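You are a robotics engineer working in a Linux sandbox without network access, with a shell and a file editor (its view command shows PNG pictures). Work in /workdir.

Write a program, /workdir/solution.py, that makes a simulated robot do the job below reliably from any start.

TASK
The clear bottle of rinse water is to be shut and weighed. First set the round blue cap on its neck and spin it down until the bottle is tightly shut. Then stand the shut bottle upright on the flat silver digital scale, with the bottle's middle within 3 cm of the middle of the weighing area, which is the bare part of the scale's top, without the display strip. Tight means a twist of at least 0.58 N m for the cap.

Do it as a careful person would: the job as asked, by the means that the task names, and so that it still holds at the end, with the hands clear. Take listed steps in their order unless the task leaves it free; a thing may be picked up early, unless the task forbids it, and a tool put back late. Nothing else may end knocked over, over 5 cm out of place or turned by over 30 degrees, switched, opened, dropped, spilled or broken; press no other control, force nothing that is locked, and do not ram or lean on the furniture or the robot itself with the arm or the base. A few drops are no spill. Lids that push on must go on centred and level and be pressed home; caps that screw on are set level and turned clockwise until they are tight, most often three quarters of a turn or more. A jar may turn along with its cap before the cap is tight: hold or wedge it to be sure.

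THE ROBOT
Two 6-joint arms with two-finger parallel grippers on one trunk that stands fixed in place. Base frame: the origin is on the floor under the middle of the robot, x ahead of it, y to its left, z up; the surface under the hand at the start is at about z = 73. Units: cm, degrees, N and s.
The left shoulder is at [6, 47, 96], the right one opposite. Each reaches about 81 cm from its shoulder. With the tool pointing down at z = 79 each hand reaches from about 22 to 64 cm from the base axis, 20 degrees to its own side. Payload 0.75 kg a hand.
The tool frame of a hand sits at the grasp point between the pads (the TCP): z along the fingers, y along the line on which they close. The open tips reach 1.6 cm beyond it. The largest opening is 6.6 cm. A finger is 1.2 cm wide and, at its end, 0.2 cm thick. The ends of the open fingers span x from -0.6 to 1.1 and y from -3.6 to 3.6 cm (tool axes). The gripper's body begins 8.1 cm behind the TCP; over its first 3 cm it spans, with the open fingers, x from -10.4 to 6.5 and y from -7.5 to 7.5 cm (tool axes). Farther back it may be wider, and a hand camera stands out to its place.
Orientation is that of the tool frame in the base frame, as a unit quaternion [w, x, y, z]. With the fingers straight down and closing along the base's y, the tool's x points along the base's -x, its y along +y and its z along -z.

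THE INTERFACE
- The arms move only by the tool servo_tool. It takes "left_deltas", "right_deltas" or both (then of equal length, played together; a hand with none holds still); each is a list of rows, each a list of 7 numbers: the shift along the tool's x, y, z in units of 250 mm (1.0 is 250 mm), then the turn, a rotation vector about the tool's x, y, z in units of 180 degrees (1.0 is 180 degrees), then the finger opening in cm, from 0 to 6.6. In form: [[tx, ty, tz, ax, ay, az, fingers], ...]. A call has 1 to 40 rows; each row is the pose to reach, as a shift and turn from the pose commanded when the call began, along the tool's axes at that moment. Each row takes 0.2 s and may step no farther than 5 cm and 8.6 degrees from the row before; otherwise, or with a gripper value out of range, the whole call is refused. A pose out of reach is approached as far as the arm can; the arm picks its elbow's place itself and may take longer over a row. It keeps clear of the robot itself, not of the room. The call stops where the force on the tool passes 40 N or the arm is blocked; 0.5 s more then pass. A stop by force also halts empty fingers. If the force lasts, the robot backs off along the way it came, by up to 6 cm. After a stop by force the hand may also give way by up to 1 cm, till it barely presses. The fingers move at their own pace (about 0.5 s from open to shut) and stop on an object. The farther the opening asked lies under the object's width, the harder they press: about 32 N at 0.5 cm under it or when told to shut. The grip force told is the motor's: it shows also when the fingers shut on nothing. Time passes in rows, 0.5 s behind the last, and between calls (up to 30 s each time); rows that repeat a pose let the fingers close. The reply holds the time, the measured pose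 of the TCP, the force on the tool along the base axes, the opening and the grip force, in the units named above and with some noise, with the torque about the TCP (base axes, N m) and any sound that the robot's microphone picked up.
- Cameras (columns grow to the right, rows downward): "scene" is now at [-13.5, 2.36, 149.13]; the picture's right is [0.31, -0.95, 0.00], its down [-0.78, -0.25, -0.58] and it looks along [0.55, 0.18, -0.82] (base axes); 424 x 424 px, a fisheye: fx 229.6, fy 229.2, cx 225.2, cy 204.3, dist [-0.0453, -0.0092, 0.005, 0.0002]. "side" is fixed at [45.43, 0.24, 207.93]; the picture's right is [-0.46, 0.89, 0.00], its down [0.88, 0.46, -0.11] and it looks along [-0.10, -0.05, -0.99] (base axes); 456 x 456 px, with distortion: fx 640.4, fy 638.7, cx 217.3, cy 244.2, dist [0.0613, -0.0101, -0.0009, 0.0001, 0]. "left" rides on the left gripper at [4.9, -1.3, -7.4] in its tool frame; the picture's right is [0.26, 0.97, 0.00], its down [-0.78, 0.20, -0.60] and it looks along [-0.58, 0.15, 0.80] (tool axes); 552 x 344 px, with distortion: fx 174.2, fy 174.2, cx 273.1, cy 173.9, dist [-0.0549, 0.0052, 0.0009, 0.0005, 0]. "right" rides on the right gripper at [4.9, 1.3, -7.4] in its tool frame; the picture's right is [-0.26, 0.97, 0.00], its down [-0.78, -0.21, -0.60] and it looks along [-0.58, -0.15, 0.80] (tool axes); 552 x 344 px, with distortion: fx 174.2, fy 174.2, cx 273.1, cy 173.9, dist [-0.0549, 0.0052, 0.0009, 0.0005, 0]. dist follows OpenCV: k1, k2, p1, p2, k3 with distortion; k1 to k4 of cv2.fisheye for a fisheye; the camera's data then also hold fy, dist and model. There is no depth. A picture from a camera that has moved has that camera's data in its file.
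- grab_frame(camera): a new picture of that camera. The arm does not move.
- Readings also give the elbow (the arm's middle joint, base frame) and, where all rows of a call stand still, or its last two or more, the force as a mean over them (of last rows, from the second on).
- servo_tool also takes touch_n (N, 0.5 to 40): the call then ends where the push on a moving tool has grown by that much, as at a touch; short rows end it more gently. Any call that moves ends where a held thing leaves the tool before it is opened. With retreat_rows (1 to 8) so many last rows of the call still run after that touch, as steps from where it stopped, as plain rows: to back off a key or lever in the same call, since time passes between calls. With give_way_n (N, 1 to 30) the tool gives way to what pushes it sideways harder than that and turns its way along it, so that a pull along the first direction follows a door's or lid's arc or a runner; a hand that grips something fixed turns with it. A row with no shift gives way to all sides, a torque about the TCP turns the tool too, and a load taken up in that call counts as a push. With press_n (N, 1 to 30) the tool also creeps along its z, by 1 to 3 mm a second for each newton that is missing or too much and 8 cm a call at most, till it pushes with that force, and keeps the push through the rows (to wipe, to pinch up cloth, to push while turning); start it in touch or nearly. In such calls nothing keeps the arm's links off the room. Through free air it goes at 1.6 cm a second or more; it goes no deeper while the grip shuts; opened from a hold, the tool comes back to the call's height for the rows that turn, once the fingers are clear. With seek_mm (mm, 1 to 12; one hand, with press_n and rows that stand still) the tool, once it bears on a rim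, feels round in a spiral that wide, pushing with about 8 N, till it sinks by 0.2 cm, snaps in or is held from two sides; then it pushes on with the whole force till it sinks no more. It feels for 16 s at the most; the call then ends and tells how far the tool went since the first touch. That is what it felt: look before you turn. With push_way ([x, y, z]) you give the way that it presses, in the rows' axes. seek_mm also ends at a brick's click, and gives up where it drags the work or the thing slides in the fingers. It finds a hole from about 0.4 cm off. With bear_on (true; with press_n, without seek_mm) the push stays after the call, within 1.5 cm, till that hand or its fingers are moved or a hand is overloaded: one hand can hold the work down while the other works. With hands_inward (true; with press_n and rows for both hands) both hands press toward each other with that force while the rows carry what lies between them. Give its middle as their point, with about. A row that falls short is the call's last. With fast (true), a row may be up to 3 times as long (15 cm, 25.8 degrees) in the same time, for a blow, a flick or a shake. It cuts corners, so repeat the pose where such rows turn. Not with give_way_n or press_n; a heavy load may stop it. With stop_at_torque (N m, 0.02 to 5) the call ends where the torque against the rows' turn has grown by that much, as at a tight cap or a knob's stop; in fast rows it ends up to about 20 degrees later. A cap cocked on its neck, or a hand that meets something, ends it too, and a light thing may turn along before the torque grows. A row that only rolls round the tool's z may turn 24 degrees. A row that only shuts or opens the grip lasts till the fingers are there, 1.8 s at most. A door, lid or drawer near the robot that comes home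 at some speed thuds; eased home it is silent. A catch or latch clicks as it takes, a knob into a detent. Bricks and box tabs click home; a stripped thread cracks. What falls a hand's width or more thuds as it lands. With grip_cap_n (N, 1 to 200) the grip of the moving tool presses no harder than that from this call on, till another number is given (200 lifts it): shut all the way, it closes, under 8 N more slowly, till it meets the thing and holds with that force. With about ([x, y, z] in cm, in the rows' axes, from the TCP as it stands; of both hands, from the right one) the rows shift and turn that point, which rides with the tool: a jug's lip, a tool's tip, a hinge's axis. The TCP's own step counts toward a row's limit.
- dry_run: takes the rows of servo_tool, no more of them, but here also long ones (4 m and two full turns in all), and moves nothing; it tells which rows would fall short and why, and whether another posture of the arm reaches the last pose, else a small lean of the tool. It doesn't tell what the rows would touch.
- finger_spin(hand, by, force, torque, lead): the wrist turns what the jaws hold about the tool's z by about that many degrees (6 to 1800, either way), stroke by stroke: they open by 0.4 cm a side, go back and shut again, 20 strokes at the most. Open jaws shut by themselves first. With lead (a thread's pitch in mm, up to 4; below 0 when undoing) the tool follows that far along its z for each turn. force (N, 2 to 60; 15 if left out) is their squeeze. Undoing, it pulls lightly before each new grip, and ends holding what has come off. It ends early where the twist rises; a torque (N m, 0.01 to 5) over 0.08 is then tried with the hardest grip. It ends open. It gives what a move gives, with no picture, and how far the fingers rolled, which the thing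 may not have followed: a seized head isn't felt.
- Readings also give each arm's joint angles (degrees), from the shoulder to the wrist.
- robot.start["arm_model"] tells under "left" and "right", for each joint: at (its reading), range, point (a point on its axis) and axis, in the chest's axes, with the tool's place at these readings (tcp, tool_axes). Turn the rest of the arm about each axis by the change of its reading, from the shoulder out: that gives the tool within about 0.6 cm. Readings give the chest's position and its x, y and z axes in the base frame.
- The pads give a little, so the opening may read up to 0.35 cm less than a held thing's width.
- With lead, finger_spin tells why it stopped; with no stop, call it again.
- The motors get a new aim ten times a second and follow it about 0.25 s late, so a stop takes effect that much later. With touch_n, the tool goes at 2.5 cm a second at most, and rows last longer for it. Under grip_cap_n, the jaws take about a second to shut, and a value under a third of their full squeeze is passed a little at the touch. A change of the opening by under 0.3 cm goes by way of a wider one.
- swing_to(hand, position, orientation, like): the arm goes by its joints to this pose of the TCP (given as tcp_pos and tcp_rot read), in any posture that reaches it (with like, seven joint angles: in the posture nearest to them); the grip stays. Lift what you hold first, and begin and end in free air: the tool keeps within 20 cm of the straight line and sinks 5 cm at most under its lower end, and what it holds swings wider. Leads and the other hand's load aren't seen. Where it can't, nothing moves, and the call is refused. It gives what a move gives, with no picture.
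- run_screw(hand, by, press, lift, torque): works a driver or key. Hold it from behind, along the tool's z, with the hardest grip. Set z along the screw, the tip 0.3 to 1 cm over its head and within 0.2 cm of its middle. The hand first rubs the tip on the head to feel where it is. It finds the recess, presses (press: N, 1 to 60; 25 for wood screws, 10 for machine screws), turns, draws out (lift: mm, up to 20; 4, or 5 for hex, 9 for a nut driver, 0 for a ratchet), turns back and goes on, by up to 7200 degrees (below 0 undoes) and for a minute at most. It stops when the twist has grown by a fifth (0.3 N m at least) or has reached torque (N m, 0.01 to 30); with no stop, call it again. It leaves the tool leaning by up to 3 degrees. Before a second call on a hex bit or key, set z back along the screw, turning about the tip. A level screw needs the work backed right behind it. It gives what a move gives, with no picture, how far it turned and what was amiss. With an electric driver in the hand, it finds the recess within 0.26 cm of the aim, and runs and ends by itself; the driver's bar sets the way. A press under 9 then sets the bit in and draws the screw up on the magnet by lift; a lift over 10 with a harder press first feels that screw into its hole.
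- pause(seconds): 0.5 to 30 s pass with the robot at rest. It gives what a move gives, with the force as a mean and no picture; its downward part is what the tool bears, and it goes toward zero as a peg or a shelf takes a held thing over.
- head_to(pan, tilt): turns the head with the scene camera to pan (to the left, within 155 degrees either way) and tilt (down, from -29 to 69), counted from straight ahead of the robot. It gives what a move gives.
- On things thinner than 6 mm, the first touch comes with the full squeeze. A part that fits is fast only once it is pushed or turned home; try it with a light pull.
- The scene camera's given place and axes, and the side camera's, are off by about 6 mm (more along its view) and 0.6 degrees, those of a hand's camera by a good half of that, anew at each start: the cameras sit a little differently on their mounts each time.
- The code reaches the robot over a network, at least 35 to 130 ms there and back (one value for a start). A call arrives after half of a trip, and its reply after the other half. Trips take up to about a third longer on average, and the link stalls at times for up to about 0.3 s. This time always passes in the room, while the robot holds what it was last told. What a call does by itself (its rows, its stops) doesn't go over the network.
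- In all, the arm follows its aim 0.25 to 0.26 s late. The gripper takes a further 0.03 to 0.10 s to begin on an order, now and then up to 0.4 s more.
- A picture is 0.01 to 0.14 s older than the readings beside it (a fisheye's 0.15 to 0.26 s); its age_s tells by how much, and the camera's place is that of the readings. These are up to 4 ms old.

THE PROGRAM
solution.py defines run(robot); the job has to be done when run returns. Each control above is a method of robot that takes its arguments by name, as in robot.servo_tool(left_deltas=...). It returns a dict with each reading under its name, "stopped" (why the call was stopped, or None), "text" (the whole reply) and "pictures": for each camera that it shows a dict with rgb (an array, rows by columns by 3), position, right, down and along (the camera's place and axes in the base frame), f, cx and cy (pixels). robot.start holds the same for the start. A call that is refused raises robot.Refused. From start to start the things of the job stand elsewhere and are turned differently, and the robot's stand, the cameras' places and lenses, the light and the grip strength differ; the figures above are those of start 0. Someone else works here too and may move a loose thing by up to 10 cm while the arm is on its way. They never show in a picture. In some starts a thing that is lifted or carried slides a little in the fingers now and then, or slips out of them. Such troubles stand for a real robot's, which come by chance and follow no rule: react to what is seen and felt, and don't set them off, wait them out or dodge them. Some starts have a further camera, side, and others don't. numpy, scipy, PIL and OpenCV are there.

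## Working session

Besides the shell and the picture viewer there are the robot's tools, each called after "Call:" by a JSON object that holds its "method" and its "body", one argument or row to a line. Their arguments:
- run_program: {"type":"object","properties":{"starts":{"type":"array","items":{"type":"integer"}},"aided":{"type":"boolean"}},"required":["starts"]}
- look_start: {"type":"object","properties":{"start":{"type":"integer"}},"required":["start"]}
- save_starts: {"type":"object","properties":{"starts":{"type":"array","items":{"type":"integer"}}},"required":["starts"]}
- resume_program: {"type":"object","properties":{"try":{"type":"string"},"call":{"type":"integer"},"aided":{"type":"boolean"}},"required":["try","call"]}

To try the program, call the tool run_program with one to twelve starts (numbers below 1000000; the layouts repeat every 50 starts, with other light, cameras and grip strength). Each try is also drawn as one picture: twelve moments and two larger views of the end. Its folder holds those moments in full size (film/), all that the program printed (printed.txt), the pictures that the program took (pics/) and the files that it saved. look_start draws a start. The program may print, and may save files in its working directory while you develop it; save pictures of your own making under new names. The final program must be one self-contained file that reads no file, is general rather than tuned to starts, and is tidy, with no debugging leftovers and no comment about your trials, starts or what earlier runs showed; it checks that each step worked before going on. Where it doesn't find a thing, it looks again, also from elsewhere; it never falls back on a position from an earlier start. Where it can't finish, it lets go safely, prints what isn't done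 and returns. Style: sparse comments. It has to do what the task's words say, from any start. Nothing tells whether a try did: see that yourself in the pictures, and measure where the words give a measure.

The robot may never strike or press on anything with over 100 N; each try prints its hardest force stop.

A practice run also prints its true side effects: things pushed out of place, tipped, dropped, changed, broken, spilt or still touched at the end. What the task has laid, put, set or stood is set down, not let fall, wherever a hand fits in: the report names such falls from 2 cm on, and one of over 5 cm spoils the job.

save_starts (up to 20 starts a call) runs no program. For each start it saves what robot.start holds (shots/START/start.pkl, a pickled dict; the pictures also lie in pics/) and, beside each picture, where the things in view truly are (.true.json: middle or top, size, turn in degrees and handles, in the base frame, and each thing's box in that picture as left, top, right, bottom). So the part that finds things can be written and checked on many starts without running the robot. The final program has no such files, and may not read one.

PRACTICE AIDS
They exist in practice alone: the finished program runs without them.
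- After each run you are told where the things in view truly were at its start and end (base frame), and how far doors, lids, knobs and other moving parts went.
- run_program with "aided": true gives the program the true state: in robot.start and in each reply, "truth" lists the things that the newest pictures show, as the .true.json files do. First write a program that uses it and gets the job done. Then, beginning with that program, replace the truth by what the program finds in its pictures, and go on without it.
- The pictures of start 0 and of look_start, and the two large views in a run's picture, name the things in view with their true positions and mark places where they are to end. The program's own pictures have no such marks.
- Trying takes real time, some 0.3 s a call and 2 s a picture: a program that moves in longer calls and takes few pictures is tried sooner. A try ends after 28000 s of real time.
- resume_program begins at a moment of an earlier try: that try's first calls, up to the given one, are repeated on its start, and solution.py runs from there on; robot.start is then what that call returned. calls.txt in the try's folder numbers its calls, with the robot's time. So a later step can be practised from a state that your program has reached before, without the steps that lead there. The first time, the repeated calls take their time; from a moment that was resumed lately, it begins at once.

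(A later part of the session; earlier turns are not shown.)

View /workdir/runs/034_start4826/film.png

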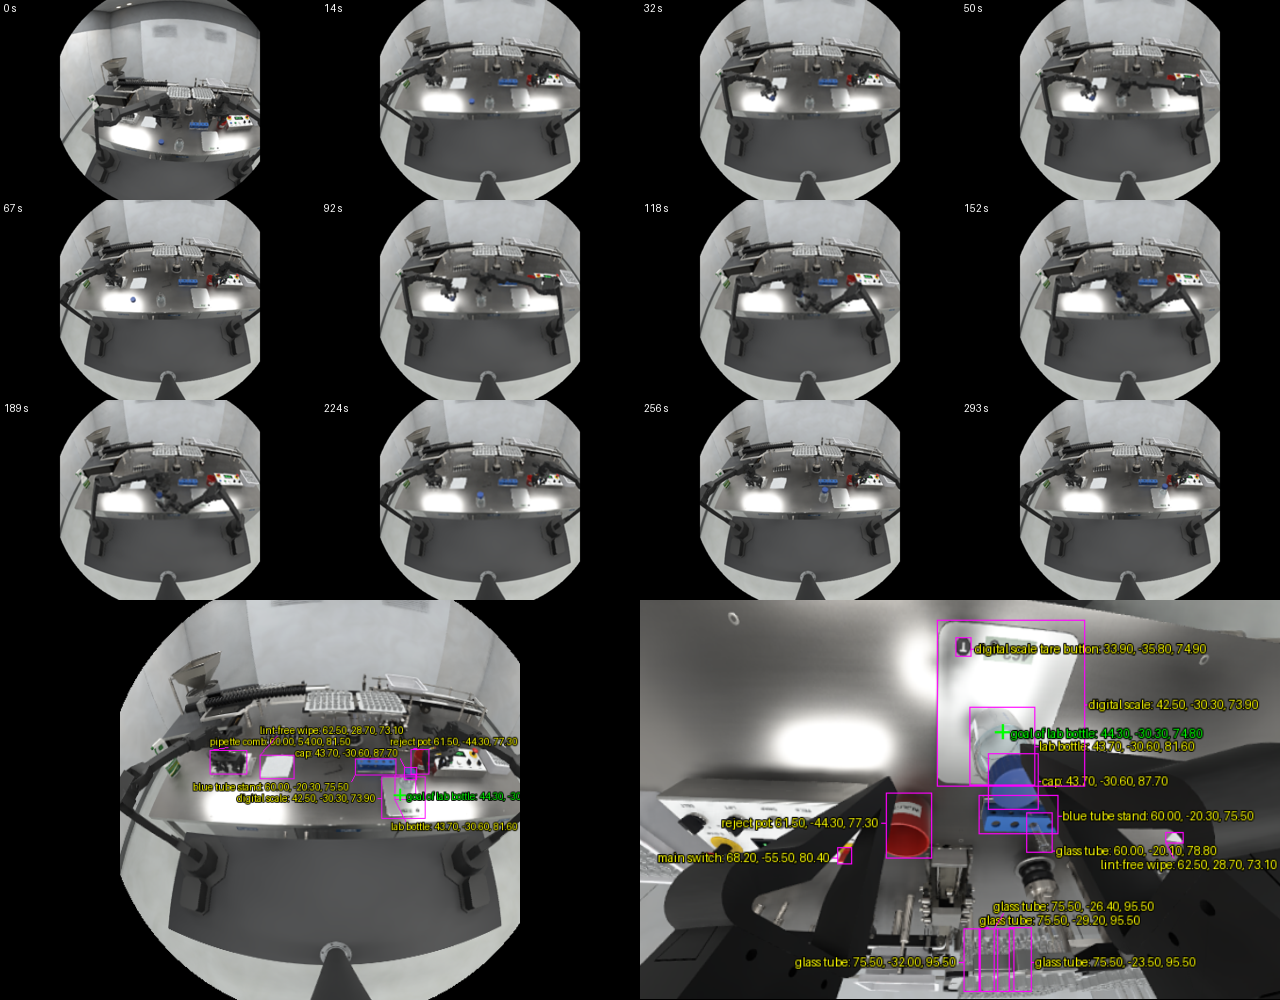

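View /workdir/runs/034_start4141/film.png

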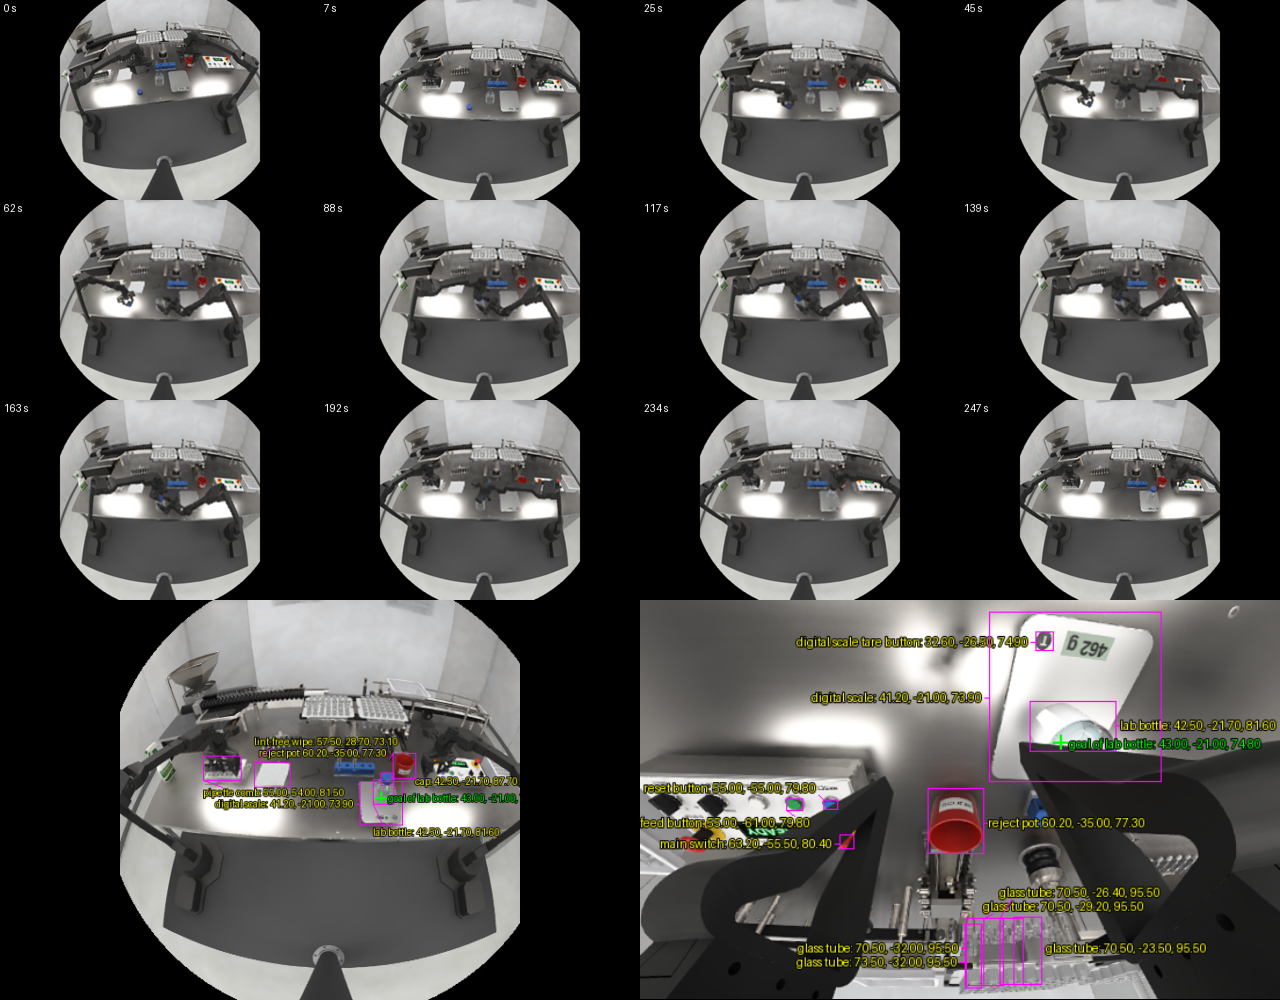

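```bash
cd /workdir; cp solution.py solution_034.py; rm -rf src_034; cp -r src src_034; ls runs/034_start4826; grep -c . runs/034_start4826/calls.txt; grep -n -i -E "thud|crack|left the tool|click" runs/034_*/calls.txt | cut -c1-220; sed -n 95,104p runs/034_start4826/calls.txt | cut -c1-200; cat runs/034_*/printed.txt; cat src/*.py | grep -v '# DEV' | diff - solution.py && echo final-build
```

```text
calls.txt
film
film.png
pics
printed.txt
solution.py
194
95 145.4 s servo_tool
96 152.0 s servo_tool
97 152.8 s servo_tool
98 154.6 s servo_tool
99 154.7 s grab_frame
100 159.1 s servo_tool
101 159.9 s servo_tool
102 160.7 s servo_tool
103 162.2 s servo_tool
104 163.0 s servo_tool
Setback: the bottle has slid in the fingers
Setback: the right arm stopped in row 7 (right hand): the held thing left the tool; the commanded pose is now the measured one
Setback: the bottle has slid in the fingers
final-build
```

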